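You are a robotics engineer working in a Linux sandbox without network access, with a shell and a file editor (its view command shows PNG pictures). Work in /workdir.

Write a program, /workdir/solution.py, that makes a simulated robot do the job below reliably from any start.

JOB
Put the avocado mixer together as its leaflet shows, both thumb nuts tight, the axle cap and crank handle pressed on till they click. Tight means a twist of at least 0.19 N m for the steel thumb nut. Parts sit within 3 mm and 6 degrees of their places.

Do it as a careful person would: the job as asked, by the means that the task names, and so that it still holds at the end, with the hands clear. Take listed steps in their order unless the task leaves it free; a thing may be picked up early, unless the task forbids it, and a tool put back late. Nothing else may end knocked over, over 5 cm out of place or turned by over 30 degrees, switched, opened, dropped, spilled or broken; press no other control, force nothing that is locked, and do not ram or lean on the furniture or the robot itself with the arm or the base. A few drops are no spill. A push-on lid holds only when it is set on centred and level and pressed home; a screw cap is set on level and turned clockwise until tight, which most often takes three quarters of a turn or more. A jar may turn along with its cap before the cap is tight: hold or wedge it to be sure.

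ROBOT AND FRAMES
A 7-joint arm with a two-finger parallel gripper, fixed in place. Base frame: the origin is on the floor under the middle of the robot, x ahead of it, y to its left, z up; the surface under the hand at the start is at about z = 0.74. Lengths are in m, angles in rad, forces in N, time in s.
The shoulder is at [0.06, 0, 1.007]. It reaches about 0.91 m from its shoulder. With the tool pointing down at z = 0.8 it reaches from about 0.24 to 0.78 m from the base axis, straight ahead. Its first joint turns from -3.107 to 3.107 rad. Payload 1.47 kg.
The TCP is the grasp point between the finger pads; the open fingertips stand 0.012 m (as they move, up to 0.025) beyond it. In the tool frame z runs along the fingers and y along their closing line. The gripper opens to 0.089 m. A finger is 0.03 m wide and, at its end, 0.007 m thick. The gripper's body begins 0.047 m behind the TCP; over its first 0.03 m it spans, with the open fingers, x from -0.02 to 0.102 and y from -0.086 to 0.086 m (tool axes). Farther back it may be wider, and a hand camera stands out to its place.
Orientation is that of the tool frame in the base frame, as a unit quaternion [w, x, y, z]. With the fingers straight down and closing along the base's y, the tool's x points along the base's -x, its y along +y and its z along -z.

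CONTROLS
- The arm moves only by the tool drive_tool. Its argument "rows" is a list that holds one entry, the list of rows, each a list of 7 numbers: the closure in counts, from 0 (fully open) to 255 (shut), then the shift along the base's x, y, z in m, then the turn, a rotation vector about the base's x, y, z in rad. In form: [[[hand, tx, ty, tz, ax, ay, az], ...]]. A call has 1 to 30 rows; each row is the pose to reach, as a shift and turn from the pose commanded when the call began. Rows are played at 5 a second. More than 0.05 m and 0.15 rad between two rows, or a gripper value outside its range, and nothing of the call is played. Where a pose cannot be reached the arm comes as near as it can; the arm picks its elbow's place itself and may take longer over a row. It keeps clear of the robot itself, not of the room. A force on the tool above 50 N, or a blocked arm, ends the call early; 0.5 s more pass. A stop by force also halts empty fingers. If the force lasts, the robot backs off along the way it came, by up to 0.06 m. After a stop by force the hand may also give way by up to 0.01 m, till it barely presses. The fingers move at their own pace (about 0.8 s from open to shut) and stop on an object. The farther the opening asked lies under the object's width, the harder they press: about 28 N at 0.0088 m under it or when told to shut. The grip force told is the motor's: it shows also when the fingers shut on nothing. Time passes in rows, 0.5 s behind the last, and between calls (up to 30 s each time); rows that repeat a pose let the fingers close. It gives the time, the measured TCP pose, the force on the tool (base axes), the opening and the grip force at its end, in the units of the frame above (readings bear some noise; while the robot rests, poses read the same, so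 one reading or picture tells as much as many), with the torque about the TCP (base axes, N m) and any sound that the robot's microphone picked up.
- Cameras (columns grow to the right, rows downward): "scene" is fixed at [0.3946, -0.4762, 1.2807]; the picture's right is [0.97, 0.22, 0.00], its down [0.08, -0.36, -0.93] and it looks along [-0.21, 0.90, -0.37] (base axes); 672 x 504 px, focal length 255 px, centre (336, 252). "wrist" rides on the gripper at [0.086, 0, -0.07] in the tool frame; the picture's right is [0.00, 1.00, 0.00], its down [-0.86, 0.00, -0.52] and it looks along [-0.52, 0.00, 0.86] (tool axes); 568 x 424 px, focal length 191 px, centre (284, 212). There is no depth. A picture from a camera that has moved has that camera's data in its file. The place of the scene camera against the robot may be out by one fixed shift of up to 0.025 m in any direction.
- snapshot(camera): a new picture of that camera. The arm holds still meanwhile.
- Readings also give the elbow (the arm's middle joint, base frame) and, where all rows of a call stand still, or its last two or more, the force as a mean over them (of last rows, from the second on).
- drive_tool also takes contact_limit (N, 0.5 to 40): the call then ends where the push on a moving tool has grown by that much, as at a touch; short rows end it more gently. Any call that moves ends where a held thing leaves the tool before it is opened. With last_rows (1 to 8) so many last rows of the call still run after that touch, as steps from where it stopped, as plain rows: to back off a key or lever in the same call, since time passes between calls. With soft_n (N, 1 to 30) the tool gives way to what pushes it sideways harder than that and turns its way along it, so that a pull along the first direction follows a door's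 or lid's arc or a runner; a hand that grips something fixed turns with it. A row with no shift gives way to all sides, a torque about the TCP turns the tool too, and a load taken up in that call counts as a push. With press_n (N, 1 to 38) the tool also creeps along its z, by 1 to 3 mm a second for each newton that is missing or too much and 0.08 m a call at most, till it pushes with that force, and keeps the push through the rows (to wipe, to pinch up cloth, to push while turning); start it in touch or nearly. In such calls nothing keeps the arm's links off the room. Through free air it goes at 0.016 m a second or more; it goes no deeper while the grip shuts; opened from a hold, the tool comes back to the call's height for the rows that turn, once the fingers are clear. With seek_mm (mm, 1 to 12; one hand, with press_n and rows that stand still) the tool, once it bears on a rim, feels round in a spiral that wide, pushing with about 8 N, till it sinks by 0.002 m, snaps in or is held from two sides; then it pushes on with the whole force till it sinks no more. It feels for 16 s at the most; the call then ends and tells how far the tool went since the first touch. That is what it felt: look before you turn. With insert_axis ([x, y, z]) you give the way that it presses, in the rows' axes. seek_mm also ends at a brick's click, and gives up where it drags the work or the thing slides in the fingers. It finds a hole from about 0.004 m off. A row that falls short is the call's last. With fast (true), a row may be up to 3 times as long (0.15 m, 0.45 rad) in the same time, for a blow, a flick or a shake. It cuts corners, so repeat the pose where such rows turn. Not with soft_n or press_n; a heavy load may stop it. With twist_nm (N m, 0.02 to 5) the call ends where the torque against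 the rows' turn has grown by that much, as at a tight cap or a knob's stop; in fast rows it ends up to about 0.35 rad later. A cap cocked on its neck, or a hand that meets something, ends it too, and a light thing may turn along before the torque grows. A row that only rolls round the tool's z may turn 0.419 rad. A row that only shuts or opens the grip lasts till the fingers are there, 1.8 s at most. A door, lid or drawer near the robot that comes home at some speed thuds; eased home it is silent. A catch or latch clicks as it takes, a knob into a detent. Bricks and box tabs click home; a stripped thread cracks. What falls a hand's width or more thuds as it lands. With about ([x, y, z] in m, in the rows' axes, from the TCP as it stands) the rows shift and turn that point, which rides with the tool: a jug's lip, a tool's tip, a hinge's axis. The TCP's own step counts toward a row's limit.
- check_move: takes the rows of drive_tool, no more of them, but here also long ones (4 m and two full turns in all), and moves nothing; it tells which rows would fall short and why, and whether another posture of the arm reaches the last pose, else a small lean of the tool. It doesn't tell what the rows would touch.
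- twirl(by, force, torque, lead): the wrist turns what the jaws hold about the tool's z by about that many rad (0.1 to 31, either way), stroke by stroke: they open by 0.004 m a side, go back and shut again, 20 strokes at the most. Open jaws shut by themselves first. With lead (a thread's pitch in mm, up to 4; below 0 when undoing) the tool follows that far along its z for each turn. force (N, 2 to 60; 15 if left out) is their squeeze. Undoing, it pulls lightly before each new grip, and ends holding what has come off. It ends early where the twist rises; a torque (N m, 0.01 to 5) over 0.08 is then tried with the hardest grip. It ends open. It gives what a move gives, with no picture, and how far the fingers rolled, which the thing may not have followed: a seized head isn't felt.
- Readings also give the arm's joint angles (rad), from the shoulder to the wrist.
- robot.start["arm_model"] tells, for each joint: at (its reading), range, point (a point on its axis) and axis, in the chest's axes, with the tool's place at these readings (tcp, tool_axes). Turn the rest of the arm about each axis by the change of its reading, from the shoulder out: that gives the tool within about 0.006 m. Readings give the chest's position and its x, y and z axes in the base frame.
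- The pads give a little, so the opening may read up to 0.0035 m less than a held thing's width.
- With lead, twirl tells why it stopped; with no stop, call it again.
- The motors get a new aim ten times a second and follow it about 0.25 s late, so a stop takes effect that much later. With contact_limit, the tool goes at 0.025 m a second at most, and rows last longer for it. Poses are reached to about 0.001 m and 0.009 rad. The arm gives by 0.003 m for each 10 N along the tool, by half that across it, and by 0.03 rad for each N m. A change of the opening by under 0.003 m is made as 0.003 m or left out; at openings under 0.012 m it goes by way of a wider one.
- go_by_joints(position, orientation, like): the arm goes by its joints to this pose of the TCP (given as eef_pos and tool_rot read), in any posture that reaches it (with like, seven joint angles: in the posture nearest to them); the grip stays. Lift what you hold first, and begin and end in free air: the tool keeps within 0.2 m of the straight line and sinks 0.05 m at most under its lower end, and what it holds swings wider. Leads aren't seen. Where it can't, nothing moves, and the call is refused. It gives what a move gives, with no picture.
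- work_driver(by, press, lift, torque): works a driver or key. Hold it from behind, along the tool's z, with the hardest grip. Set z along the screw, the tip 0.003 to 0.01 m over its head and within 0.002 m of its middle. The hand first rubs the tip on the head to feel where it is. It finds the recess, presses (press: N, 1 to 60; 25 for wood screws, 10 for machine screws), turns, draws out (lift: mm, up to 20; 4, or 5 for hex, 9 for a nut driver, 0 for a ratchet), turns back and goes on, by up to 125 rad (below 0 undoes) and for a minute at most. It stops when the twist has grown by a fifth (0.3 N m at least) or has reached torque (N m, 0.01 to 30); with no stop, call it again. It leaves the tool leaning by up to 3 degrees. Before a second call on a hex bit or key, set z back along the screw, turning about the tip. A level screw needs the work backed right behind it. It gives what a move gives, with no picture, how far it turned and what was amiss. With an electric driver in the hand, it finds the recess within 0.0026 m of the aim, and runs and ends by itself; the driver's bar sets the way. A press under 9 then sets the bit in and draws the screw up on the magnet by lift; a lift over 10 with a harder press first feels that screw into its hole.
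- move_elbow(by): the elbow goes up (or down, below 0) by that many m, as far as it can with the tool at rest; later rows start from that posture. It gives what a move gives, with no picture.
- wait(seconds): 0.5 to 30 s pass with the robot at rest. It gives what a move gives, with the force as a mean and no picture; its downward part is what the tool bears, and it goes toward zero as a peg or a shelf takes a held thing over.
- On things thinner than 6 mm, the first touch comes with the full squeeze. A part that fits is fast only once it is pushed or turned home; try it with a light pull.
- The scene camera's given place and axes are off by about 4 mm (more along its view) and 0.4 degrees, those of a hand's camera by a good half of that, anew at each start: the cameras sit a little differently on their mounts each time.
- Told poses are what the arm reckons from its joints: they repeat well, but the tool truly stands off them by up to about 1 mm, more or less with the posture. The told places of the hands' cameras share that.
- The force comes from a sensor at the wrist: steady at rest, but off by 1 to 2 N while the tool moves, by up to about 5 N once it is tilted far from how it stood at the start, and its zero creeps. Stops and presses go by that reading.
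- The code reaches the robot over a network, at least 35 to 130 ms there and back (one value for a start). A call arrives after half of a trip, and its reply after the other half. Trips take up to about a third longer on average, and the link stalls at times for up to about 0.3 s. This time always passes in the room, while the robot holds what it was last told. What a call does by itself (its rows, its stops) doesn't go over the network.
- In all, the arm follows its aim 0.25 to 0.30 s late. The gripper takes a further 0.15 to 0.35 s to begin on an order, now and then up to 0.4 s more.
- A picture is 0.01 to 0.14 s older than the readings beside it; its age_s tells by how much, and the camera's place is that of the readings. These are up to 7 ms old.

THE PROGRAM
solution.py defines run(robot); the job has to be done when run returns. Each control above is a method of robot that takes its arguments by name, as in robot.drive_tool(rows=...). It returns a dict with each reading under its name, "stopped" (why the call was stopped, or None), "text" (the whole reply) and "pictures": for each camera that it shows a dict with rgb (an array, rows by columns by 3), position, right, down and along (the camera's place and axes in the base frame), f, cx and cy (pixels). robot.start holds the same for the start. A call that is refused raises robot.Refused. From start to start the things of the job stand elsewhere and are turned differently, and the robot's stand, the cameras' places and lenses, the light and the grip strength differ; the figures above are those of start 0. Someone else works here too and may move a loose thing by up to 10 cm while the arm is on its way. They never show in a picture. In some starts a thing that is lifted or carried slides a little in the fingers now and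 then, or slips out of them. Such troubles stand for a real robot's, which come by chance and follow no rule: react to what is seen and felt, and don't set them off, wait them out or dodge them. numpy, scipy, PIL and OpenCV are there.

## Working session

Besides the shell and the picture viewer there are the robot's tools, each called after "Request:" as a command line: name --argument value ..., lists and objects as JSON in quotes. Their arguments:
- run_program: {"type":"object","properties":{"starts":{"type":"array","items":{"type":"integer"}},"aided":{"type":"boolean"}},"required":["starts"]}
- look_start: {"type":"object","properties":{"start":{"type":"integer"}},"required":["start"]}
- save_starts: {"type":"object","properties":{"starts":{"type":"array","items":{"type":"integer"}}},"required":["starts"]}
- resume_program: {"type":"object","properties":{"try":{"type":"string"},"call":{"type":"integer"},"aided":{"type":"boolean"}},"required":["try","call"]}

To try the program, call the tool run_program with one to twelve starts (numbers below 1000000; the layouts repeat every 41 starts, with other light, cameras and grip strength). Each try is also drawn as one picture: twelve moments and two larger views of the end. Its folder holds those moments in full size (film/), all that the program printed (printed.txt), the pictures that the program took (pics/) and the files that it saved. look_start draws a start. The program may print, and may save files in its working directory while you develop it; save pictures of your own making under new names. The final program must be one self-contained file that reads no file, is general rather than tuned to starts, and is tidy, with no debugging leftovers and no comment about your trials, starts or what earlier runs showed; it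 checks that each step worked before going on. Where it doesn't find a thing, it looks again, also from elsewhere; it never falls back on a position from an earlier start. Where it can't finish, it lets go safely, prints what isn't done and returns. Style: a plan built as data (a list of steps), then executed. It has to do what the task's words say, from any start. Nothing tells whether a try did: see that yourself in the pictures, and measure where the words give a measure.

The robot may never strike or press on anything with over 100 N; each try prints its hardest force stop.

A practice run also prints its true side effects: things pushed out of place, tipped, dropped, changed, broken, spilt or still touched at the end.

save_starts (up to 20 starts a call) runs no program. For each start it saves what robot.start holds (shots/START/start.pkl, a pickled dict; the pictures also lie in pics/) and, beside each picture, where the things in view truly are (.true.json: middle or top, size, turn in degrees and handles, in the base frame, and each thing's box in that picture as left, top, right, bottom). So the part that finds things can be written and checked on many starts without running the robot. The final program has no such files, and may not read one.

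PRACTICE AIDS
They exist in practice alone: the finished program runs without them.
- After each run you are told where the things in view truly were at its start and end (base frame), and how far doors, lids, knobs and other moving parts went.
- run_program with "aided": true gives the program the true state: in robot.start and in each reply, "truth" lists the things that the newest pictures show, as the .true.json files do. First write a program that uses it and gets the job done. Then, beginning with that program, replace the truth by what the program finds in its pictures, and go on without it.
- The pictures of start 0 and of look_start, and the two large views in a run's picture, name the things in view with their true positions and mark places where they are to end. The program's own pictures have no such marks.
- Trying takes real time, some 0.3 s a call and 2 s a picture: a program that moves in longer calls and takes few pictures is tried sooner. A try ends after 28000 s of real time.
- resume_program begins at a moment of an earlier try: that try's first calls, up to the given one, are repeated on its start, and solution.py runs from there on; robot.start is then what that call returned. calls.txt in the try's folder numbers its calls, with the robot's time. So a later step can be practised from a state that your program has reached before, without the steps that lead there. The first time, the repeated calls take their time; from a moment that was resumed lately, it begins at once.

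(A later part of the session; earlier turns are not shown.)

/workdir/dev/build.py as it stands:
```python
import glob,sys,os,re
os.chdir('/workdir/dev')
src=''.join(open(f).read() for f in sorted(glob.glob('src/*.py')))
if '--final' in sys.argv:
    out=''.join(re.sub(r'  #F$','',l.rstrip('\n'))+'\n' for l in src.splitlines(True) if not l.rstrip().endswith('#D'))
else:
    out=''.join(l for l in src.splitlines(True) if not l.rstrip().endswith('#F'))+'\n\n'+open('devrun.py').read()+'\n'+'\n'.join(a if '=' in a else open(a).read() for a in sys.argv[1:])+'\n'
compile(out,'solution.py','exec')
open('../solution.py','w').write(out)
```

```bash
cd /workdir/dev && cut -c1-150 ../runs/043_start33/log.txt; python build.py
```

```text
resumed /workdir/runs/041_start33/state5.pkl
== 5 short axle call 218 t=378 cpu=1
   located c222 p49 [0.597 0.241 0.773] r 0.59 fit 0.51 ERR [0.  1.5 0.5] tilt 0/0
   plan short axle 7 0.5 pitch 0 8 [ 0.   0.  43.2] roll -61 5
   there? 0.41 of 0.41, fit 0.51 [ 0.  -1.6  0. ]
   picked w 7.9 [ 0.4  0.  -0.6] [-0.1 -0.3 -0.3]
   hold 0.31 0.41 [ 0. -0.  6.] [ 0. 13.  0.] 
   hold 0.36 0.41 [ 0. -0.  6.] [0. 0. 0.] again
   in hand c231 p52 ERR [-0.8  0.9 -4.9] tilt 0/0
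   stand stayed? 0.46 of 0.46
   gap -4.8 [0.9 0.5] [-0.2  0.   1.4] 
   stand jump 0.7 fit 0.46
   seated? 0.49 0.44 [-0.1 -0.5 -1.5] [0.2 0.5 1.7] tilt 0.5
   seat c240 p54 ERR [-0.3  0.6  0.5] tilt 0/0 stand ERR [-0.8  0.8  0. ] tilt 0/0 dyaw 0.1
== 6 crank axle call 240 t=410 cpu=2
   located c244 p56 [0.615 0.196 0.792] r 0.59 fit 0.48 ERR [-0.7  0.4  0.5] tilt 0/0 dyaw 4.0
   plan crank axle 7 0.3 pitch 0 8.66 [ 0.  0. 70.] roll 8 -52
   there? 0.33 of 0.34, fit 0.48 [2.4 1.6 0. ]
   picked w 8.9 [ 0.1  0.  -0.5] [-0.4  0.  -0.1]
   hold 0.34 0.36 [0. 0. 3.] [0. 0. 0.] 
   in hand c251 p58 ERR [-1.   1.7  0.1] tilt 0/0 dyaw 2.1
   stand stayed? 0.41 of 0.46
   gap 0.9 [0.2 0.4] [-0.1 -0.1  0.7] 
   stand jump 0.5 fit 0.46
   seated? 0.35 0.35 [-0.  -0.4  0.7] [-0.  -0.4  1.2] tilt 0.2
   seat c260 p60 ERR [-1.1  0.3 -0. ] tilt 0/0 dyaw 1.5 stand ERR [-0.8  0.8  0. ] tilt 0/0 dyaw 0.1
== 7 small gear call 260 t=443 cpu=3
```

Request:
run_program --starts '[35,71,72,73,74,75,76,77,78,79,80,81]'

```text
start 35: the program ran to its end; ended at 1173 s after 673 calls; force stops 0; side effects: none; picture: runs/044_start35/film.png
truly, at the start (base frame, m): mixer stand middle [0.106, 0.61, 0.831], turned 83.0 degrees; mixer bowl middle [-0.073, 0.617, 0.778], turned -14.0 degrees; splash guard middle [0.391, 0.545, 0.751], turned 10.0 degrees; mashing paddle middle [-0.107, 0.418, 0.82], turned 0.0 degrees; gear deck middle [0.196, 0.426, 0.761], turned 6.0 degrees; top plate middle [0.203, 0.353, 0.758], turned 6.0 degrees; short axle middle [0.392, 0.41, 0.772], turned 2.0 degrees; crank axle middle [0.44, 0.411, 0.791], turned 2.0 degrees; brass bushing middle [0.304, 0.271, 0.749], turned -70.0 degrees; small gear middle [0.118, 0.271, 0.75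], turned -163.0 degrees; double gear middle [0.024, 0.301, 0.758], turned -37.0 degrees; drive gear middle [0.193, 0.272, 0.758], turned -152.0 degrees; spacer sleeve middle [0.393, 0.657, 0.759], turned -9.0 degrees; spacer sleeve middle [0.511, 0.31, 0.759], turned 27.0 degrees; crank arm middle [-0.201, 0.341, 0.755], turned 89.0 degrees; steel thumb nut middle [0.501, 0.652, 0.747], turned 145.0 degrees
truly, at the end (base frame, m): mixer stand middle [0.109, 0.553, 0.831], turned 46.0 degrees; mixer bowl middle [0.109, 0.554, 0.788], turned -75.0 degrees; splash guard middle [0.108, 0.554, 0.831], turned 38.0 degrees; mashing paddle middle [0.109, 0.554, 0.824], turned 47.0 degrees; gear deck middle [0.109, 0.553, 0.858], turned -134.0 degrees; top plate middle [0.108, 0.553, 0.905], turned -134.0 degrees; short axle middle [0.086, 0.531, 0.88], turned 59.0 degrees; crank axle middle [0.064, 0.508, 0.899], turned 45.0 degrees; small gear middle [0.109, 0.554, 0.882], turned 166.0 degrees; double gear middle [0.086, 0.531, 0.882], turned -22.0 degrees; drive gear middle [0.064, 0.507, 0.882], turned -135.0 degrees; spacer sleeve middle [0.039, 0.482, 0.883], turned 7.0 degrees; crank arm middle [-0.201, 0.341, 0.755], turned 89.0 degrees; steel thumb nut middle [0.039, 0.482, 0.914], turned 129.0 degrees; steel thumb nut middle [0.179, 0.624, 0.914], turned 60.0 degrees; axle cap middle [0.254, 0.52, 0.747], turned -105.0 degrees
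[bowl c112]   TROUBLE it has been moved
[crank arm c635]   TROUBLE the arm did not get there
[crank arm c640]   TROUBLE the arm did not get there
[crank arm c645]   TROUBLE the arm did not get there
[crank arm c650]   TROUBLE the arm did not get there
[crank arm c655]   TROUBLE the arm did not get there
[crank arm c660]   TROUBLE the arm did not get there
[crank arm c665]   TROUBLE the arm did not get there
[crank arm c670]   TROUBLE the arm did not get there
t=1173 calls=673 cpu=74 mem=292M
Stopped at the crank arm: the arm did not get there. Not fitted: crank arm, handle, cap.

start 71: the program ran to its end; ended at 1318 s after 789 calls; force stops 0; side effects: none; picture: runs/044_start71/film.png
truly, at the start (base frame, m): mixer stand middle [0.553, 0.487, 0.831], turned -162.0 degrees; mixer bowl middle [0.39, 0.657, 0.778], turned -99.0 degrees; splash guard middle [0.637, 0.212, 0.751], turned -47.0 degrees; mashing paddle middle [0.22, 0.513, 0.82], turned -45.0 degrees; gear deck middle [0.423, 0.296, 0.761], turned -45.0 degrees; top plate middle [0.37, 0.243, 0.758], turned -45.0 degrees; short axle middle [0.52, 0.146, 0.772], turned -47.0 degrees; crank axle middle [0.553, 0.111, 0.791], turned -47.0 degrees; brass bushing middle [0.532, 0.033, 0.749], turned 17.0 degrees; small gear middle [0.274, 0.358, 0.75], turned 137.0 degrees; double gear middle [0.288, 0.417, 0.768], turned -93.0 degrees; drive gear middle [0.269, 0.586, 0.758], turned 44.0 degrees; spacer sleeve middle [0.593, 0.311, 0.759], turned -62.0 degrees; spacer sleeve middle [0.726, 0.078, 0.759], turned 59.0 degrees; crank arm middle [0.168, 0.345, 0.755], turned -85.0 degrees; steel thumb nut middle [0.468, 0.093, 0.747], turned -159.0 degrees
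truly, at the end (base frame, m): mixer stand middle [0.492, 0.419, 0.831], turned 160.0 degrees; mixer bowl middle [0.492, 0.419, 0.788], turned 152.0 degrees; splash guard middle [0.492, 0.42, 0.831], turned -22.0 degrees; mashing paddle middle [0.492, 0.419, 0.824], turned -21.0 degrees; gear deck middle [0.492, 0.419, 0.858], turned -20.0 degrees; top plate middle [0.492, 0.419, 0.905], turned -20.0 degrees; small gear middle [0.492, 0.419, 0.882], turned 39.0 degrees; double gear middle [0.522, 0.408, 0.882], turned -143.0 degrees; drive gear middle [0.552, 0.397, 0.882], turned 38.0 degrees; spacer sleeve middle [0.398, 0.453, 0.883], turned -67.0 degrees; spacer sleeve middle [0.586, 0.385, 0.883], turned 39.0 degrees; crank arm middle [0.526, 0.406, 0.928], turned 160.0 degrees; steel thumb nut middle [0.586, 0.385, 0.914], turned 162.0 degrees; steel thumb nut middle [0.398, 0.453, 0.914], turned 113.0 degrees; axle cap middle [0.55, 0.397, 0.943], turned 65.0 degrees; crank handle middle [0.5, 0.416, 0.951], turned 164.0 degrees
[second nut c521]   TROUBLE it slipped out of the fingers
t=1318 calls=789 cpu=75 mem=280M
The mixer is put together.

start 72: the program ran to its end; ended at 803 s after 424 calls; force stops 0; side effects: none; picture: runs/044_start72/film.png
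truly, at the start (base frame, m): mixer stand middle [0.476, 0.45, 0.831], turned 55.0 degrees; mixer bowl middle [0.357, 0.588, 0.778], turned 54.0 degrees; splash guard middle [0.577, 0.307, 0.751], turned -32.0 degrees; mashing paddle middle [0.138, 0.511, 0.82], turned -47.0 degrees; gear deck middle [0.365, 0.324, 0.761], turned -45.0 degrees; top plate middle [0.313, 0.271, 0.758], turned -45.0 degrees; short axle middle [0.456, 0.188, 0.772], turned -28.0 degrees; crank axle middle [0.499, 0.166, 0.791], turned -28.0 degrees; brass bushing middle [0.527, -0.051, 0.749], turned -2.0 degrees; small gear middle [0.021, 0.418, 0.75], turned 180.0 degrees; double gear middle [0.25, 0.21, 0.758], turned 25.0 degrees; drive gear middle [0.345, 0.123, 0.758], turned -86.0 degrees; spacer sleeve middle [0.412, 0.107, 0.759], turned 145.0 degrees; spacer sleeve middle [0.584, 0.046, 0.759], turned 91.0 degrees; crank arm middle [-0.012, 0.513, 0.755], turned -154.0 degrees; steel thumb nut middle [0.693, 0.139, 0.747], turned -81.0 degrees
truly, at the end (base frame, m): mixer stand middle [0.455, 0.442, 0.831], turned -8.0 degrees; mixer bowl middle [0.456, 0.443, 0.788], turned 2.0 degrees; splash guard middle [0.455, 0.442, 0.831], turned -7.0 degrees; gear deck middle [0.456, 0.442, 0.858], turned 172.0 degrees; top plate middle [0.31, 0.271, 0.758], turned -44.0 degrees; crank axle middle [0.518, 0.292, 0.744], turned 121.0 degrees; brass bushing middle [0.456, 0.442, 0.863], turned 51.0 degrees; small gear middle [0.021, 0.418, 0.75], turned 180.0 degrees; double gear middle [0.25, 0.21, 0.758], turned 25.0 degrees; drive gear middle [0.345, 0.123, 0.758], turned -86.0 degrees; spacer sleeve middle [0.412, 0.107, 0.759], turned 145.0 degrees; spacer sleeve middle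 [0.584, 0.046, 0.759], turned 91.0 degrees; crank arm middle [-0.012, 0.513, 0.755], turned -154.0 degrees; steel thumb nut middle [0.693, 0.139, 0.747], turned -81.0 degrees; steel thumb nut middle [0.623, 0.068, 0.747], turned 147.0 degrees; axle cap middle [0.388, 0.069, 0.747], turned -103.0 degrees
[crank axle c266]   TROUBLE it slipped out of the fingers
[crank axle c281]   TROUBLE it has been moved
[crank axle c312]   TROUBLE there is no way to take it to its place
[crank axle c322]   TROUBLE the fingers did not close on it as they should
[crank axle c336]   TROUBLE the fingers did not close on it as they should
[crank axle c367]   TROUBLE there is no way to take it to its place
[crank axle c396]   TROUBLE the fingers did not close on it as they should
[crank axle c421]   TROUBLE there is no way to take it to its place
t=803 calls=424 cpu=156 mem=339M
Stopped at the crank axle: there is no way to take it to its place. Not fitted: crank axle, small gear, double gear, drive gear, first sleeve, second sleeve, top plate, first nut, second nut, crank arm, handle, cap.

start 73: the program ran to its end; ended at 2491 s after 1631 calls; force stops 0; side effects: none; picture: runs/044_start73/film.png
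truly, at the start (base frame, m): mixer stand middle [0.455, 0.484, 0.831], turned -48.0 degrees; mixer bowl middle [0.456, 0.775, 0.778], turned 15.0 degrees; splash guard middle [0.657, 0.364, 0.751], turned 42.0 degrees; mashing paddle middle [0.189, 0.669, 0.82], turned -41.0 degrees; gear deck middle [0.395, 0.381, 0.761], turned -46.0 degrees; top plate middle [0.342, 0.33, 0.758], turned -46.0 degrees; short axle middle [0.565, 0.278, 0.772], turned -44.0 degrees; crank axle middle [0.599, 0.244, 0.791], turned -44.0 degrees; brass bushing middle [0.325, 0.254, 0.749], turned 105.0 degrees; small gear middle [0.262, 0.322, 0.75], turned 140.0 degrees; double gear middle [0.509, 0.658, 0.758], turned -134.0 degrees; drive gear middle [0.04, 0.573, 0.758], turned 5.0 degrees; spacer sleeve middle [0.514, 0.236, 0.759], turned 155.0 degrees; spacer sleeve middle [0.734, 0.283, 0.759], turned 37.0 degrees; crank arm middle [0.233, 0.45, 0.755], turned 32.0 degrees; steel thumb nut middle [0.797, 0.287, 0.747], turned -139.0 degrees
truly, at the end (base frame, m): mixer stand middle [0.451, 0.466, 0.831], turned -54.0 degrees; mixer bowl middle [0.451, 0.467, 0.788], turned 47.0 degrees; splash guard middle [0.452, 0.467, 0.831], turned 126.0 degrees; gear deck middle [0.451, 0.467, 0.858], turned -54.0 degrees; top plate middle [0.45, 0.467, 0.905], turned -54.0 degrees; double gear middle [0.469, 0.441, 0.882], turned -128.0 degrees; drive gear middle [0.488, 0.415, 0.882], turned -120.0 degrees; spacer sleeve middle [0.509, 0.385, 0.883], turned 91.0 degrees; crank arm middle [0.473, 0.438, 0.928], turned 122.0 degrees; steel thumb nut middle [0.51, 0.386, 0.914], turned 137.0 degrees; crank handle middle [0.458, 0.461, 0.951], turned 146.0 degrees; plate rest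 middle [0.368, 0.355, 0.747], turned -46.0 degrees; axle holder middle [0.582, 0.261, 0.748], turned -46.0 degrees
[splash guard c379]   TROUBLE it slipped out of the fingers
[gear deck c595]   TROUBLE it does not sit in its place
[gear deck c804]   TROUBLE it does not sit in its place
[drive gear c1143]   TROUBLE it slipped out of the fingers
t=2491 calls=1631 cpu=97 mem=291M
The mixer is put together.

start 74: the program ran to its end; ended at 1156 s after 680 calls; force stops 0; side effects: none; picture: runs/044_start74/film.png
truly, at the start (base frame, m): mixer stand middle [0.536, 0.423, 0.831], turned -42.0 degrees; mixer bowl middle [0.438, 0.618, 0.778], turned -56.0 degrees; splash guard middle [0.717, 0.28, 0.751], turned -39.0 degrees; mashing paddle middle [0.255, 0.548, 0.82], turned -45.0 degrees; gear deck middle [0.461, 0.341, 0.761], turned -47.0 degrees; top plate middle [0.407, 0.29, 0.758], turned -47.0 degrees; short axle middle [0.597, 0.24, 0.772], turned -67.0 degrees; crank axle middle [0.616, 0.196, 0.791], turned -67.0 degrees; brass bushing middle [0.806, 0.225, 0.749], turned 49.0 degrees; small gear middle [0.327, 0.443, 0.76], turned 28.0 degrees; double gear middle [0.28, 0.29, 0.758], turned -33.0 degrees; drive gear middle [0.135, 0.464, 0.758], turned -27.0 degrees; spacer sleeve middle [0.348, 0.261, 0.759], turned 151.0 degrees; spacer sleeve middle [0.543, 0.104, 0.759], turned -71.0 degrees; crank arm middle [0.282, 0.669, 0.755], turned 147.0 degrees; steel thumb nut middle [0.517, 0.195, 0.747], turned 151.0 degrees
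truly, at the end (base frame, m): mixer stand middle [0.518, 0.429, 0.831], turned -45.0 degrees; mixer bowl middle [0.518, 0.429, 0.788], turned -177.0 degrees; splash guard middle [0.518, 0.429, 0.831], turned -24.0 degrees; gear deck middle [0.518, 0.429, 0.858], turned -45.0 degrees; top plate middle [0.518, 0.428, 0.905], turned -45.0 degrees; double gear middle [0.54, 0.407, 0.882], turned -109.0 degrees; drive gear middle [0.563, 0.384, 0.882], turned -42.0 degrees; crank arm middle [0.542, 0.401, 0.928], turned 139.0 degrees; steel thumb nut middle [0.588, 0.358, 0.914], turned 91.0 degrees; steel thumb nut middle [0.448, 0.5, 0.914], turned 95.0 degrees; axle cap middle [0.561, 0.384, 0.943], turned -133.0 degrees; crank handle middle [0.521, 0.419, 0.952], turned -73.0 degrees; plate rest middle [0.433, 0.315, 0.747], turned -47.0 degrees; axle holder middle [0.606, 0.219, 0.748], turned -67.0 degrees; peg board middle [0.26, 0.504, 0.754], turned -45.0 degrees
t=1156 calls=680 cpu=62 mem=291M
The mixer is put together.

start 75: the program ran to its end; ended at 1200 s after 768 calls; force stops 0; side effects: none; picture: runs/044_start75/film.png
truly, at the start (base frame, m): mixer stand middle [0.503, 0.313, 0.831], turned -46.0 degrees; mixer bowl middle [0.429, 0.532, 0.778], turned -40.0 degrees; splash guard middle [0.679, 0.175, 0.751], turned -47.0 degrees; mashing paddle middle [0.233, 0.437, 0.82], turned -40.0 degrees; gear deck middle [0.436, 0.222, 0.761], turned -47.0 degrees; top plate middle [0.382, 0.171, 0.758], turned -47.0 degrees; short axle middle [0.546, 0.11, 0.772], turned -34.0 degrees; crank axle middle [0.586, 0.083, 0.791], turned -34.0 degrees; brass bushing middle [0.506, 0.057, 0.749], turned 134.0 degrees; small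 gear middle [0.353, 0.436, 0.75], turned -145.0 degrees; double gear middle [0.09, 0.399, 0.758], turned 158.0 degrees; drive gear middle [0.168, 0.302, 0.758], turned -68.0 degrees; spacer sleeve middle [0.663, -0.066, 0.759], turned -46.0 degrees; spacer sleeve middle [0.568, -0.023, 0.759], turned 17.0 degrees; crank arm middle [0.232, 0.22, 0.755], turned 143.0 degrees; steel thumb nut middle [0.701, 0.035, 0.747], turned -148.0 degrees
truly, at the end (base frame, m): mixer stand middle [0.502, 0.313, 0.831], turned -46.0 degrees; mixer bowl middle [0.502, 0.313, 0.788], turned -114.0 degrees; splash guard middle [0.503, 0.313, 0.831], turned -33.0 degrees; mashing paddle middle [0.502, 0.313, 0.824], turned -49.0 degrees; gear deck middle [0.503, 0.313, 0.858], turned -46.0 degrees; top plate middle [0.502, 0.313, 0.905], turned -46.0 degrees; brass bushing middle [0.503, 0.313, 0.863], turned 163.0 degrees; small gear middle [0.502, 0.313, 0.882], turned -109.0 degrees; double gear middle [0.525, 0.29, 0.882], turned 52.0 degrees; drive gear middle [0.546, 0.267, 0.882], turned -104.0 degrees; spacer sleeve middle [0.433, 0.384, 0.883], turned 63.0 degrees; crank arm middle [0.525, 0.285, 0.928], turned 138.0 degrees; steel thumb nut middle [0.572, 0.241, 0.914], turned 152.0 degrees; steel thumb nut middle [0.433, 0.385, 0.914], turned -133.0 degrees; axle cap middle [0.544, 0.267, 0.943], turned 178.0 degrees; crank handle middle [0.505, 0.302, 0.952], turned 124.0 degrees
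t=1200 calls=768 cpu=58 mem=279M
The mixer is put together.

start 76: the program ran to its end; ended at 1113 s after 638 calls; force stops 0; side effects: none; picture: runs/044_start76/film.png
truly, at the start (base frame, m): mixer stand middle [0.106, 0.61, 0.831], turned 83.0 degrees; mixer bowl middle [-0.073, 0.617, 0.778], turned -14.0 degrees; splash guard middle [0.391, 0.545, 0.751], turned 10.0 degrees; mashing paddle middle [-0.107, 0.418, 0.82], turned 0.0 degrees; gear deck middle [0.196, 0.426, 0.761], turned 6.0 degrees; top plate middle [0.203, 0.353, 0.758], turned 6.0 degrees; short axle middle [0.392, 0.41, 0.772], turned 2.0 degrees; crank axle middle [0.44, 0.411, 0.791], turned 2.0 degrees; brass bushing middle [0.304, 0.271, 0.749], turned -70.0 degrees; small gear middle [0.118, 0.271, 0.75], turned -163.0 degrees; double gear middle [0.024, 0.301, 0.758], turned -37.0 degrees; drive gear middle [0.193, 0.272, 0.758], turned -152.0 degrees; spacer sleeve middle [0.393, 0.657, 0.759], turned -9.0 degrees; spacer sleeve middle [0.511, 0.31, 0.759], turned 27.0 degrees; crank arm middle [-0.201, 0.341, 0.755], turned 89.0 degrees; steel thumb nut middle [0.501, 0.652, 0.747], turned 145.0 degrees
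truly, at the end (base frame, m): mixer stand middle [0.106, 0.569, 0.831], turned 49.0 degrees; mixer bowl middle [0.106, 0.57, 0.788], turned -39.0 degrees; splash guard middle [0.106, 0.57, 0.831], turned 31.0 degrees; mashing paddle middle [0.106, 0.57, 0.824], turned 48.0 degrees; gear deck middle [0.106, 0.57, 0.858], turned -131.0 degrees; top plate middle [0.105, 0.569, 0.905], turned -131.0 degrees; crank axle middle [0.063, 0.522, 0.899], turned -11.0 degrees; double gear middle [0.085, 0.546, 0.882], turned -33.0 degrees; drive gear middle [0.063, 0.522, 0.882], turned -131.0 degrees; spacer sleeve middle [0.039, 0.494, 0.883], turned 10.0 degrees; crank arm middle [-0.201, 0.341, 0.755], turned 89.0 degrees; steel thumb nut middle [0.04, 0.494, 0.914], turned 149.0 degrees; steel thumb nut middle [0.172, 0.644, 0.914], turned 63.0 degrees; axle cap middle [0.25, 0.537, 0.747], turned 0.0 degrees; crank handle middle [0.371, 0.295, 0.752], turned 125.0 degrees; peg board middle [-0.072, 0.39, 0.754], turned 0.0 degrees
[crank arm c600]   TROUBLE the arm did not get there
[crank arm c605]   TROUBLE the arm did not get there
[crank arm c610]   TROUBLE the arm did not get there
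[crank arm c615]   TROUBLE the arm did not get there
[crank arm c620]   TROUBLE the arm did not get there
[crank arm c625]   TROUBLE the arm did not get there
[crank arm c630]   TROUBLE the arm did not get there
[crank arm c635]   TROUBLE the arm did not get there
t=1113 calls=638 cpu=60 mem=280M
Stopped at the crank arm: the arm did not get there. Not fitted: crank arm, handle, cap.

start 77: the program ran to its end; ended at 1197 s after 720 calls; force stops 0; side effects: none; picture: runs/044_start77/film.png
truly, at the start (base frame, m): mixer stand middle [0.616, -0.089, 0.831], turned -91.0 degrees; mixer bowl middle [0.571, 0.131, 0.778], turned 102.0 degrees; splash guard middle [0.557, -0.337, 0.751], turned 0.0 degrees; mashing paddle middle [0.429, 0.192, 0.82], turned -90.0 degrees; gear deck middle [0.418, -0.137, 0.761], turned -96.0 degrees; top plate middle [0.344, -0.129, 0.758], turned -96.0 degrees; short axle middle [0.428, -0.29, 0.772], turned -96.0 degrees; crank axle middle [0.423, -0.338, 0.791], turned -96.0 degrees; brass bushing middle [0.293, -0.406, 0.749], turned 151.0 degrees; small gear middle [0.347, -0.283, 0.75], turned 15.0 degrees; double gear middle [0.279, 0.173, 0.758], turned -164.0 degrees; drive gear middle [0.496, -0.012, 0.758], turned 111.0 degrees; spacer sleeve middle [0.503, -0.155, 0.759], turned -105.0 degrees; spacer sleeve middle [0.611, -0.457, 0.759], turned 150.0 degrees; crank arm middle [0.425, 0.091, 0.771], turned 13.0 degrees; steel thumb nut middle [0.503, -0.235, 0.747], turned 6.0 degrees
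truly, at the end (base frame, m): mixer stand middle [0.616, -0.089, 0.831], turned -91.0 degrees; mixer bowl middle [0.617, -0.089, 0.788], turned 2.0 degrees; splash guard middle [0.617, -0.089, 0.831], turned 17.0 degrees; mashing paddle middle [0.617, -0.089, 0.824], turned -92.0 degrees; gear deck middle [0.617, -0.089, 0.858], turned -91.0 degrees; top plate middle [0.616, -0.089, 0.905], turned -91.0 degrees; double gear middle [0.616, -0.121, 0.882], turned -117.0 degrees; drive gear middle [0.615, -0.153, 0.882], turned 28.0 degrees; spacer sleeve middle [0.618, 0.011, 0.883], turned -165.0 degrees; crank arm middle [0.616, -0.126, 0.928], turned 87.0 degrees; steel thumb nut middle [0.618, 0.011, 0.914], turned 4.0 degrees; steel thumb nut middle [0.615, -0.189, 0.914], turned -34.0 degrees; axle cap middle [0.614, -0.152, 0.943], turned 135.0 degrees; crank handle middle [0.617, -0.099, 0.952], turned -105.0 degrees; plate rest middle [0.38, -0.133, 0.747], turned -96.0 degrees; axle holder middle [0.425, -0.314, 0.748], turned -96.0 degrees
[bowl c48]   TROUBLE it slipped out of the fingers
[top plate c356]   TROUBLE it slipped out of the fingers
t=1196 calls=720 cpu=61 mem=292M
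The mixer is put together.

start 78: the program ran to its end; ended at 1114 s after 658 calls; force stops 0; side effects: none; picture: runs/044_start78/film.png
truly, at the start (base frame, m): mixer stand middle [0.587, 0.341, 0.831], turned -31.0 degrees; mixer bowl middle [0.381, 0.548, 0.778], turned 30.0 degrees; splash guard middle [0.775, 0.18, 0.751], turned -45.0 degrees; mashing paddle middle [0.291, 0.442, 0.82], turned -45.0 degrees; gear deck middle [0.516, 0.22, 0.761], turned -49.0 degrees; top plate middle [0.46, 0.171, 0.758], turned -49.0 degrees; short axle middle [0.601, 0.077, 0.772], turned -45.0 degrees; crank axle middle [0.635, 0.043, 0.791], turned -45.0 degrees; brass bushing middle [0.805, 0.077, 0.749], turned -66.0 degrees; small gear middle [0.343, 0.191, 0.75], turned 59.0 degrees; double gear middle [0.176, 0.359, 0.758], turned 141.0 degrees; drive gear middle [0.254, 0.282, 0.758], turned -3.0 degrees; spacer sleeve middle [0.416, 0.1, 0.759], turned -77.0 degrees; spacer sleeve middle [0.767, -0.01, 0.759], turned 116.0 degrees; crank arm middle [0.337, 0.342, 0.765], turned 170.0 degrees; steel thumb nut middle [0.724, -0.123, 0.747], turned 171.0 degrees
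truly, at the end (base frame, m): mixer stand middle [0.56, 0.332, 0.831], turned -40.0 degrees; mixer bowl middle [0.56, 0.332, 0.788], turned -41.0 degrees; splash guard middle [0.561, 0.333, 0.831], turned -25.0 degrees; gear deck middle [0.56, 0.332, 0.858], turned -40.0 degrees; top plate middle [0.56, 0.332, 0.905], turned -41.0 degrees; double gear middle [0.584, 0.312, 0.882], turned 56.0 degrees; drive gear middle [0.609, 0.291, 0.882], turned 19.0 degrees; crank arm middle [0.587, 0.308, 0.928], turned 140.0 degrees; steel thumb nut middle [0.637, 0.268, 0.914], turned -108.0 degrees; steel thumb nut middle [0.484, 0.397, 0.914], turned -56.0 degrees; axle cap middle [0.607, 0.292, 0.943], turned -89.0 degrees; crank handle middle [0.566, 0.326, 0.952], turned -85.0 degrees; plate rest middle [0.487, 0.195, 0.747], turned -49.0 degrees; axle holder middle [0.618, 0.06, 0.748], turned -45.0 degrees; peg board middle [0.295, 0.398, 0.754], turned -45.0 degrees
t=1114 calls=658 cpu=61 mem=281M
The mixer is put together.

start 79: the program ran to its end; ended at 1689 s after 983 calls; force stops 0; side effects: none; picture: runs/044_start79/film.png
truly, at the start (base frame, m): mixer stand middle [0.539, 0.497, 0.831], turned 52.0 degrees; mixer bowl middle [0.417, 0.625, 0.778], turned 45.0 degrees; splash guard middle [0.603, 0.319, 0.751], turned 136.0 degrees; mashing paddle middle [0.22, 0.513, 0.82], turned -45.0 degrees; gear deck middle [0.427, 0.289, 0.761], turned -43.0 degrees; top plate middle [0.377, 0.235, 0.758], turned -43.0 degrees; short axle middle [0.577, 0.162, 0.772], turned -53.0 degrees; crank axle middle [0.605, 0.123, 0.791], turned -53.0 degrees; brass bushing middle [0.451, 0.096, 0.749], turned -25.0 degrees; small gear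 middle [0.247, 0.665, 0.75], turned -103.0 degrees; double gear middle [0.221, 0.312, 0.758], turned -33.0 degrees; drive gear middle [0.126, 0.555, 0.758], turned -124.0 degrees; spacer sleeve middle [0.847, 0.148, 0.759], turned 52.0 degrees; spacer sleeve middle [0.365, 0.153, 0.759], turned 37.0 degrees; crank arm middle [0.096, 0.441, 0.755], turned 109.0 degrees; steel thumb nut middle [0.789, 0.231, 0.747], turned 32.0 degrees
truly, at the end (base frame, m): mixer stand middle [0.454, 0.453, 0.831], turned -25.0 degrees; mixer bowl middle [0.455, 0.453, 0.788], turned -38.0 degrees; splash guard middle [0.455, 0.452, 0.831], turned 147.0 degrees; gear deck middle [0.454, 0.453, 0.858], turned -25.0 degrees; top plate middle [0.454, 0.453, 0.905], turned -25.0 degrees; double gear middle [0.483, 0.439, 0.882], turned -88.0 degrees; drive gear middle [0.512, 0.426, 0.882], turned 157.0 degrees; crank arm middle [0.486, 0.436, 0.928], turned 157.0 degrees; steel thumb nut middle [0.545, 0.41, 0.914], turned -8.0 degrees; steel thumb nut middle [0.364, 0.496, 0.914], turned 79.0 degrees; axle cap middle [0.51, 0.426, 0.943], turned 121.0 degrees; crank handle middle [0.461, 0.447, 0.952], turned 153.0 degrees; plate rest middle [0.401, 0.261, 0.747], turned -43.0 degrees; axle holder middle [0.591, 0.142, 0.748], turned -54.0 degrees; peg board middle [0.222, 0.466, 0.754], turned -47.0 degrees
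[bushing c292]   TROUBLE it slipped out of the fingers
t=1689 calls=983 cpu=127 mem=285M
The mixer is put together.

start 80: the program ran to its end; ended at 1291 s after 760 calls; force stops 0; side effects: none; picture: runs/044_start80/film.png
truly, at the start (base frame, m): mixer stand middle [0.517, -0.105, 0.831], turned 85.0 degrees; mixer bowl middle [0.688, 0.191, 0.778], turned 45.0 degrees; splash guard middle [0.59, -0.313, 0.751], turned -179.0 degrees; mashing paddle middle [0.393, 0.215, 0.82], turned -88.0 degrees; gear deck middle [0.393, -0.101, 0.761], turned -85.0 degrees; top plate middle [0.32, -0.107, 0.758], turned -85.0 degrees; short axle middle [0.412, -0.269, 0.772], turned -99.0 degrees; crank axle middle [0.405, -0.317, 0.791], turned -99.0 degrees; brass bushing middle [0.488, -0.339, 0.749], turned 160.0 degrees; small gear middle [0.375, 0.317, 0.75], turned 164.0 degrees; double gear middle [0.509, 0.081, 0.758], turned -176.0 degrees; drive gear middle [0.248, 0.082, 0.758], turned -51.0 degrees; spacer sleeve middle [0.382, -0.479, 0.759], turned 77.0 degrees; spacer sleeve middle [0.505, -0.464, 0.759], turned -25.0 degrees; crank arm middle [0.296, 0.289, 0.755], turned 45.0 degrees; steel thumb nut middle [0.338, -0.272, 0.747], turned 102.0 degrees
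truly, at the end (base frame, m): mixer stand middle [0.516, -0.104, 0.831], turned 86.0 degrees; mixer bowl middle [0.517, -0.105, 0.788], turned -34.0 degrees; splash guard middle [0.517, -0.105, 0.831], turned -169.0 degrees; gear deck middle [0.517, -0.105, 0.858], turned -94.0 degrees; top plate middle [0.516, -0.104, 0.905], turned -95.0 degrees; double gear middle [0.514, -0.137, 0.882], turned 60.0 degrees; drive gear middle [0.511, -0.168, 0.882], turned -96.0 degrees; spacer sleeve middle [0.524, -0.005, 0.883], turned 15.0 degrees; crank arm middle [0.513, -0.14, 0.928], turned 83.0 degrees; steel thumb nut middle [0.508, -0.204, 0.914], turned 98.0 degrees; steel thumb nut middle [0.524, -0.005, 0.914], turned -127.0 degrees; axle cap middle [0.51, -0.165, 0.943], turned 63.0 degrees; crank handle middle [0.517, -0.112, 0.951], turned -122.0 degrees; plate rest middle [0.356, -0.104, 0.747], turned -85.0 degrees; axle holder middle [0.408, -0.293, 0.748], turned -99.0 degrees
t=1290 calls=760 cpu=70 mem=275M
The mixer is put together.

start 81: the program ran to its end; ended at 1120 s after 677 calls; force stops 0; side effects: none; picture: runs/044_start81/film.png
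truly, at the start (base frame, m): mixer stand middle [0.544, 0.417, 0.831], turned -45.0 degrees; mixer bowl middle [0.458, 0.651, 0.778], turned 59.0 degrees; splash guard middle [0.778, 0.25, 0.751], turned -46.0 degrees; mashing paddle middle [0.255, 0.548, 0.82], turned -45.0 degrees; gear deck middle [0.444, 0.296, 0.761], turned -36.0 degrees; top plate middle [0.4, 0.236, 0.758], turned -36.0 degrees; short axle middle [0.622, 0.243, 0.772], turned -69.0 degrees; crank axle middle [0.639, 0.198, 0.791], turned -69.0 degrees; brass bushing middle [0.66, -0.007, 0.749], turned 37.0 degrees; small gear middle [0.412, 0.559, 0.75], turned -149.0 degrees; double gear middle [0.318, 0.616, 0.758], turned 67.0 degrees; drive gear middle [0.241, 0.349, 0.758], turned -180.0 degrees; spacer sleeve middle [0.706, 0.062, 0.759], turned 13.0 degrees; spacer sleeve middle [0.606, 0.011, 0.759], turned -44.0 degrees; crank arm middle [0.154, 0.476, 0.755], turned -15.0 degrees; steel thumb nut middle [0.632, 0.525, 0.747], turned 78.0 degrees
truly, at the end (base frame, m): mixer stand middle [0.544, 0.417, 0.831], turned -45.0 degrees; mixer bowl middle [0.544, 0.416, 0.788], turned 47.0 degrees; splash guard middle [0.544, 0.417, 0.831], turned -21.0 degrees; gear deck middle [0.544, 0.417, 0.858], turned -45.0 degrees; top plate middle [0.544, 0.417, 0.905], turned -45.0 degrees; double gear middle [0.566, 0.394, 0.882], turned -8.0 degrees; drive gear middle [0.589, 0.372, 0.882], turned 137.0 degrees; crank arm middle [0.568, 0.39, 0.928], turned 138.0 degrees; steel thumb nut middle [0.615, 0.346, 0.914], turned 48.0 degrees; steel thumb nut middle [0.474, 0.488, 0.914], turned 134.0 degrees; axle cap middle [0.588, 0.373, 0.943], turned 51.0 degrees; crank handle middle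 [0.548, 0.408, 0.952], turned -58.0 degrees; plate rest middle [0.421, 0.265, 0.747], turned -36.0 degrees; axle holder middle [0.63, 0.221, 0.748], turned -69.0 degrees; peg board middle [0.26, 0.504, 0.754], turned -45.0 degrees
[small gear c238]   TROUBLE it has been moved
t=1120 calls=677 cpu=60 mem=295M
The mixer is put together.
```

```bash
cd /workdir; grep -A22 "crank arm call" runs/044_start76/log.txt | cut -c1-220; echo; grep -A95 "crank axle call" runs/044_start72/log.txt | grep -v "approached as far as the arm can row 1$" | cut -c1-140
```

```text
== 15 crank arm call 596 t=1017 cpu=59
     >> 597 out of reach, approached as far as the arm can row 10 (row 10: the arm would meet the robot's body; short by 0.019 m and 0.0 rad)
   NOTE posture [ 2.6 -0.  -0.6  2.5 -0.   0.7  0.7]
     >> 600 out of reach, approached as far as the arm can row 13 (row 13: the arm would meet the robot's body; short by 0.019 m and 0.0 rad)
  TROUBLE the arm did not get there
     >> 602 out of reach, approached as far as the arm can row 1 (row 1: the arm would meet the robot's body; short by 0.02 m and 0.0 rad)
   NOTE posture [ 2.7 -0.  -0.6  2.4 -0.   0.7  0.7]
     >> 605 out of reach, approached as far as the arm can row 13 (row 13: the arm would meet the robot's body; short by 0.019 m and 0.0 rad)
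  TROUBLE the arm did not get there
     >> 607 out of reach, approached as far as the arm can row 1 (row 1: the arm would meet the robot's body; short by 0.019 m and 0.0 rad)
   NOTE posture [ 2.5 -0.  -0.5  2.5 -0.   0.7  0.7]
     >> 610 out of reach, approached as far as the arm can row 13 (row 13: the arm would meet the robot's body; short by 0.019 m and 0.0 rad)
  TROUBLE the arm did not get there
     >> 612 out of reach, approached as far as the arm can row 1 (row 1: the arm would meet the robot's body; short by 0.02 m and 0.0 rad)
   NOTE posture [ 2.5 -0.  -0.5  2.4 -0.   0.7  0.7]
     >> 615 out of reach, approached as far as the arm can row 13 (row 13: the arm would meet the robot's body; short by 0.019 m and 0.0 rad)
  TROUBLE the arm did not get there
     >> 617 out of reach, approached as far as the arm can row 1 (row 1: the arm would meet the robot's body; short by 0.019 m and 0.0 rad)
   NOTE posture [ 2.5 -0.  -0.5  2.5 -0.   0.7  0.7]
     >> 620 out of reach, approached as far as the arm can row 13 (row 13: the arm would meet the robot's body; short by 0.019 m and 0.0 rad)
  TROUBLE the arm did not get there
     >> 622 out of reach, approached as far as the arm can row 1 (row 1: the arm would meet the robot's body; short by 0.021 m and 0.0 rad)
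   NOTE posture [ 2.5 -0.  -0.4  2.5 -0.   0.7  0.7]

== 6 crank axle call 255 t=445 cpu=46
   located c259 p68 [0.499 0.166 0.792] r 0.47 fit 0.52 
   plan crank axle 7 0.3 pitch 0 8.66 [ 0.  0. 70.] roll -28 -31
   there? 0.43 of 0.43, fit 0.52 [1.6 0.8 0. ]
   picked w 8.8 [-0.2  0.  -0.2] [ 0.7 -0.1  0.1]
     >> 265 stopped in row 6: the held thing left the tool; the commanded pose is now the measured one
  TROUBLE it slipped out of the fingers
   search crank axle 0.34
   located c279 p75 [0.482 0.336 0.745] r 0.54 fit 0.53 
   plan crank axle 4 inf
   plan crank axle 4 8.2 pitch -90 6 [ 0.   0.  88.5] roll 23 23
   there? 0.37 of 0.45, fit 0.53 [ 2.4 -2.4  0. ]
  TROUBLE it has been moved
   search crank axle 0.30
   located c286 p78 [0.483 0.334 0.744] r 0.54 fit 0.46 
   plan crank axle 4 10.6 pitch -90 6 [ 0.   0.  88.5] roll 23 23
   there? 0.39 of 0.39, fit 0.46 [0.8 0.  0. ]
   picked w 7.7 [-0.4 -0.   0.4] [0.8 0.3 0.6]
   plan crank axle 7 inf
   plan crank axle 13 inf
   plan crank axle 31 inf
   plan crank axle 31 inf
   plan crank axle 13 inf
pulls 14 []
  TROUBLE there is no way to take it to its place
   search crank axle 0.36
   located c317 p90 [0.482 0.335 0.745] r 0.54 fit 0.54 
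   plan crank axle 4 inf
   plan crank axle 4 13.7 pitch -90 6 [ 0.   0.  88.5] roll 23 23
   there? 0.47 of 0.48, fit 0.54 [ 2.4 -0.8  0. ]
   picked w 0.0 [-0.5  0.   2.4] [ 0.2 -0.   2.5]
  TROUBLE the fingers did not close on it as they should
   search crank axle 0.32
   located c331 p95 [0.489 0.343 0.745] r 0.55 fit 0.57 
   plan crank axle 4 14.6 pitch -90 6 [ 0.   0.  88.5] roll 21 21
   there? 0.42 of 0.42, fit 0.57 [-0.8  0.   0. ]
   picked w 9.2 [-0.  -0.   0.2] [0.7 0.1 0.1]
  TROUBLE the fingers did not close on it as they should
   search crank axle 0.35
   located c341 p98 [0.484 0.334 0.745] r 0.54 fit 0.56 
   plan crank axle 4 18.7 pitch -90 6 [ 0.   0.  88.5] roll 22 22
   there? 0.45 of 0.45, fit 0.56 [0.8 0.8 0. ]
   picked w 8.0 [-0.3 -0.   0.3] [0.5 0.1 0.4]
   plan crank axle 7 inf
   plan crank axle 13 inf
   plan crank axle 31 inf
   plan crank axle 31 inf
   plan crank axle 13 inf
pulls 14 []
  TROUBLE there is no way to take it to its place
   search crank axle 0.24
   located c372 p110 [0.497 0.354 0.745] r 0.56 fit 0.49 
   plan crank axle 4 inf
   plan crank axle 4 inf
   plan crank axle 7 inf
   plan crank axle 13 inf
   plan crank axle 31 inf
   plan crank axle 31 15.8 pitch -70 9.5 [ 0.   0.  63.3] roll 19 87
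   there? 0.41 of 0.42, fit 0.49 [-3.2 -5.6 -0. ]
   picked w 10.0 [-0.3 -0.  -0. ] [0.8 0.2 0.2]
   search crank axle 0.36
   located c385 p113 [0.515 0.29  0.745] r 0.54 fit 0.50 
   plan crank axle 4 5.0 pitch -90 6 [ 0.   0.  88.5] roll -98 -98
   there? 0.50 of 0.50, fit 0.50 [0. 0. 0.]
   picked w 6.0 [ 0.5 -0.  -0.6] [0.8 0.2 0.3]
   plan crank axle 7 inf
   plan crank axle 13 inf
   plan crank axle 31 inf
   plan crank axle 31 7.5 pitch -90 9.5 [ 0.  0. 65.] roll -94 90
   there? 0.49 of 0.49, fit 0.50 [0.  1.6 0. ]
   picked w 0.0 [0.2 0.  0. ] [0.7 0.2 1.7]
  TROUBLE the fingers did not close on it as they should
   search crank axle 0.33
   located c401 p117 [0.519 0.292 0.741] r 0.54 fit 0.48 
   plan crank axle 4 inf
   plan crank axle 4 inf
   plan crank axle 7 inf
   plan crank axle 13 inf
   plan crank axle 31 inf
   plan crank axle 31 inf
   plan crank axle 13 inf
pulls 14 []
  TROUBLE there is no way to take it to its place
```

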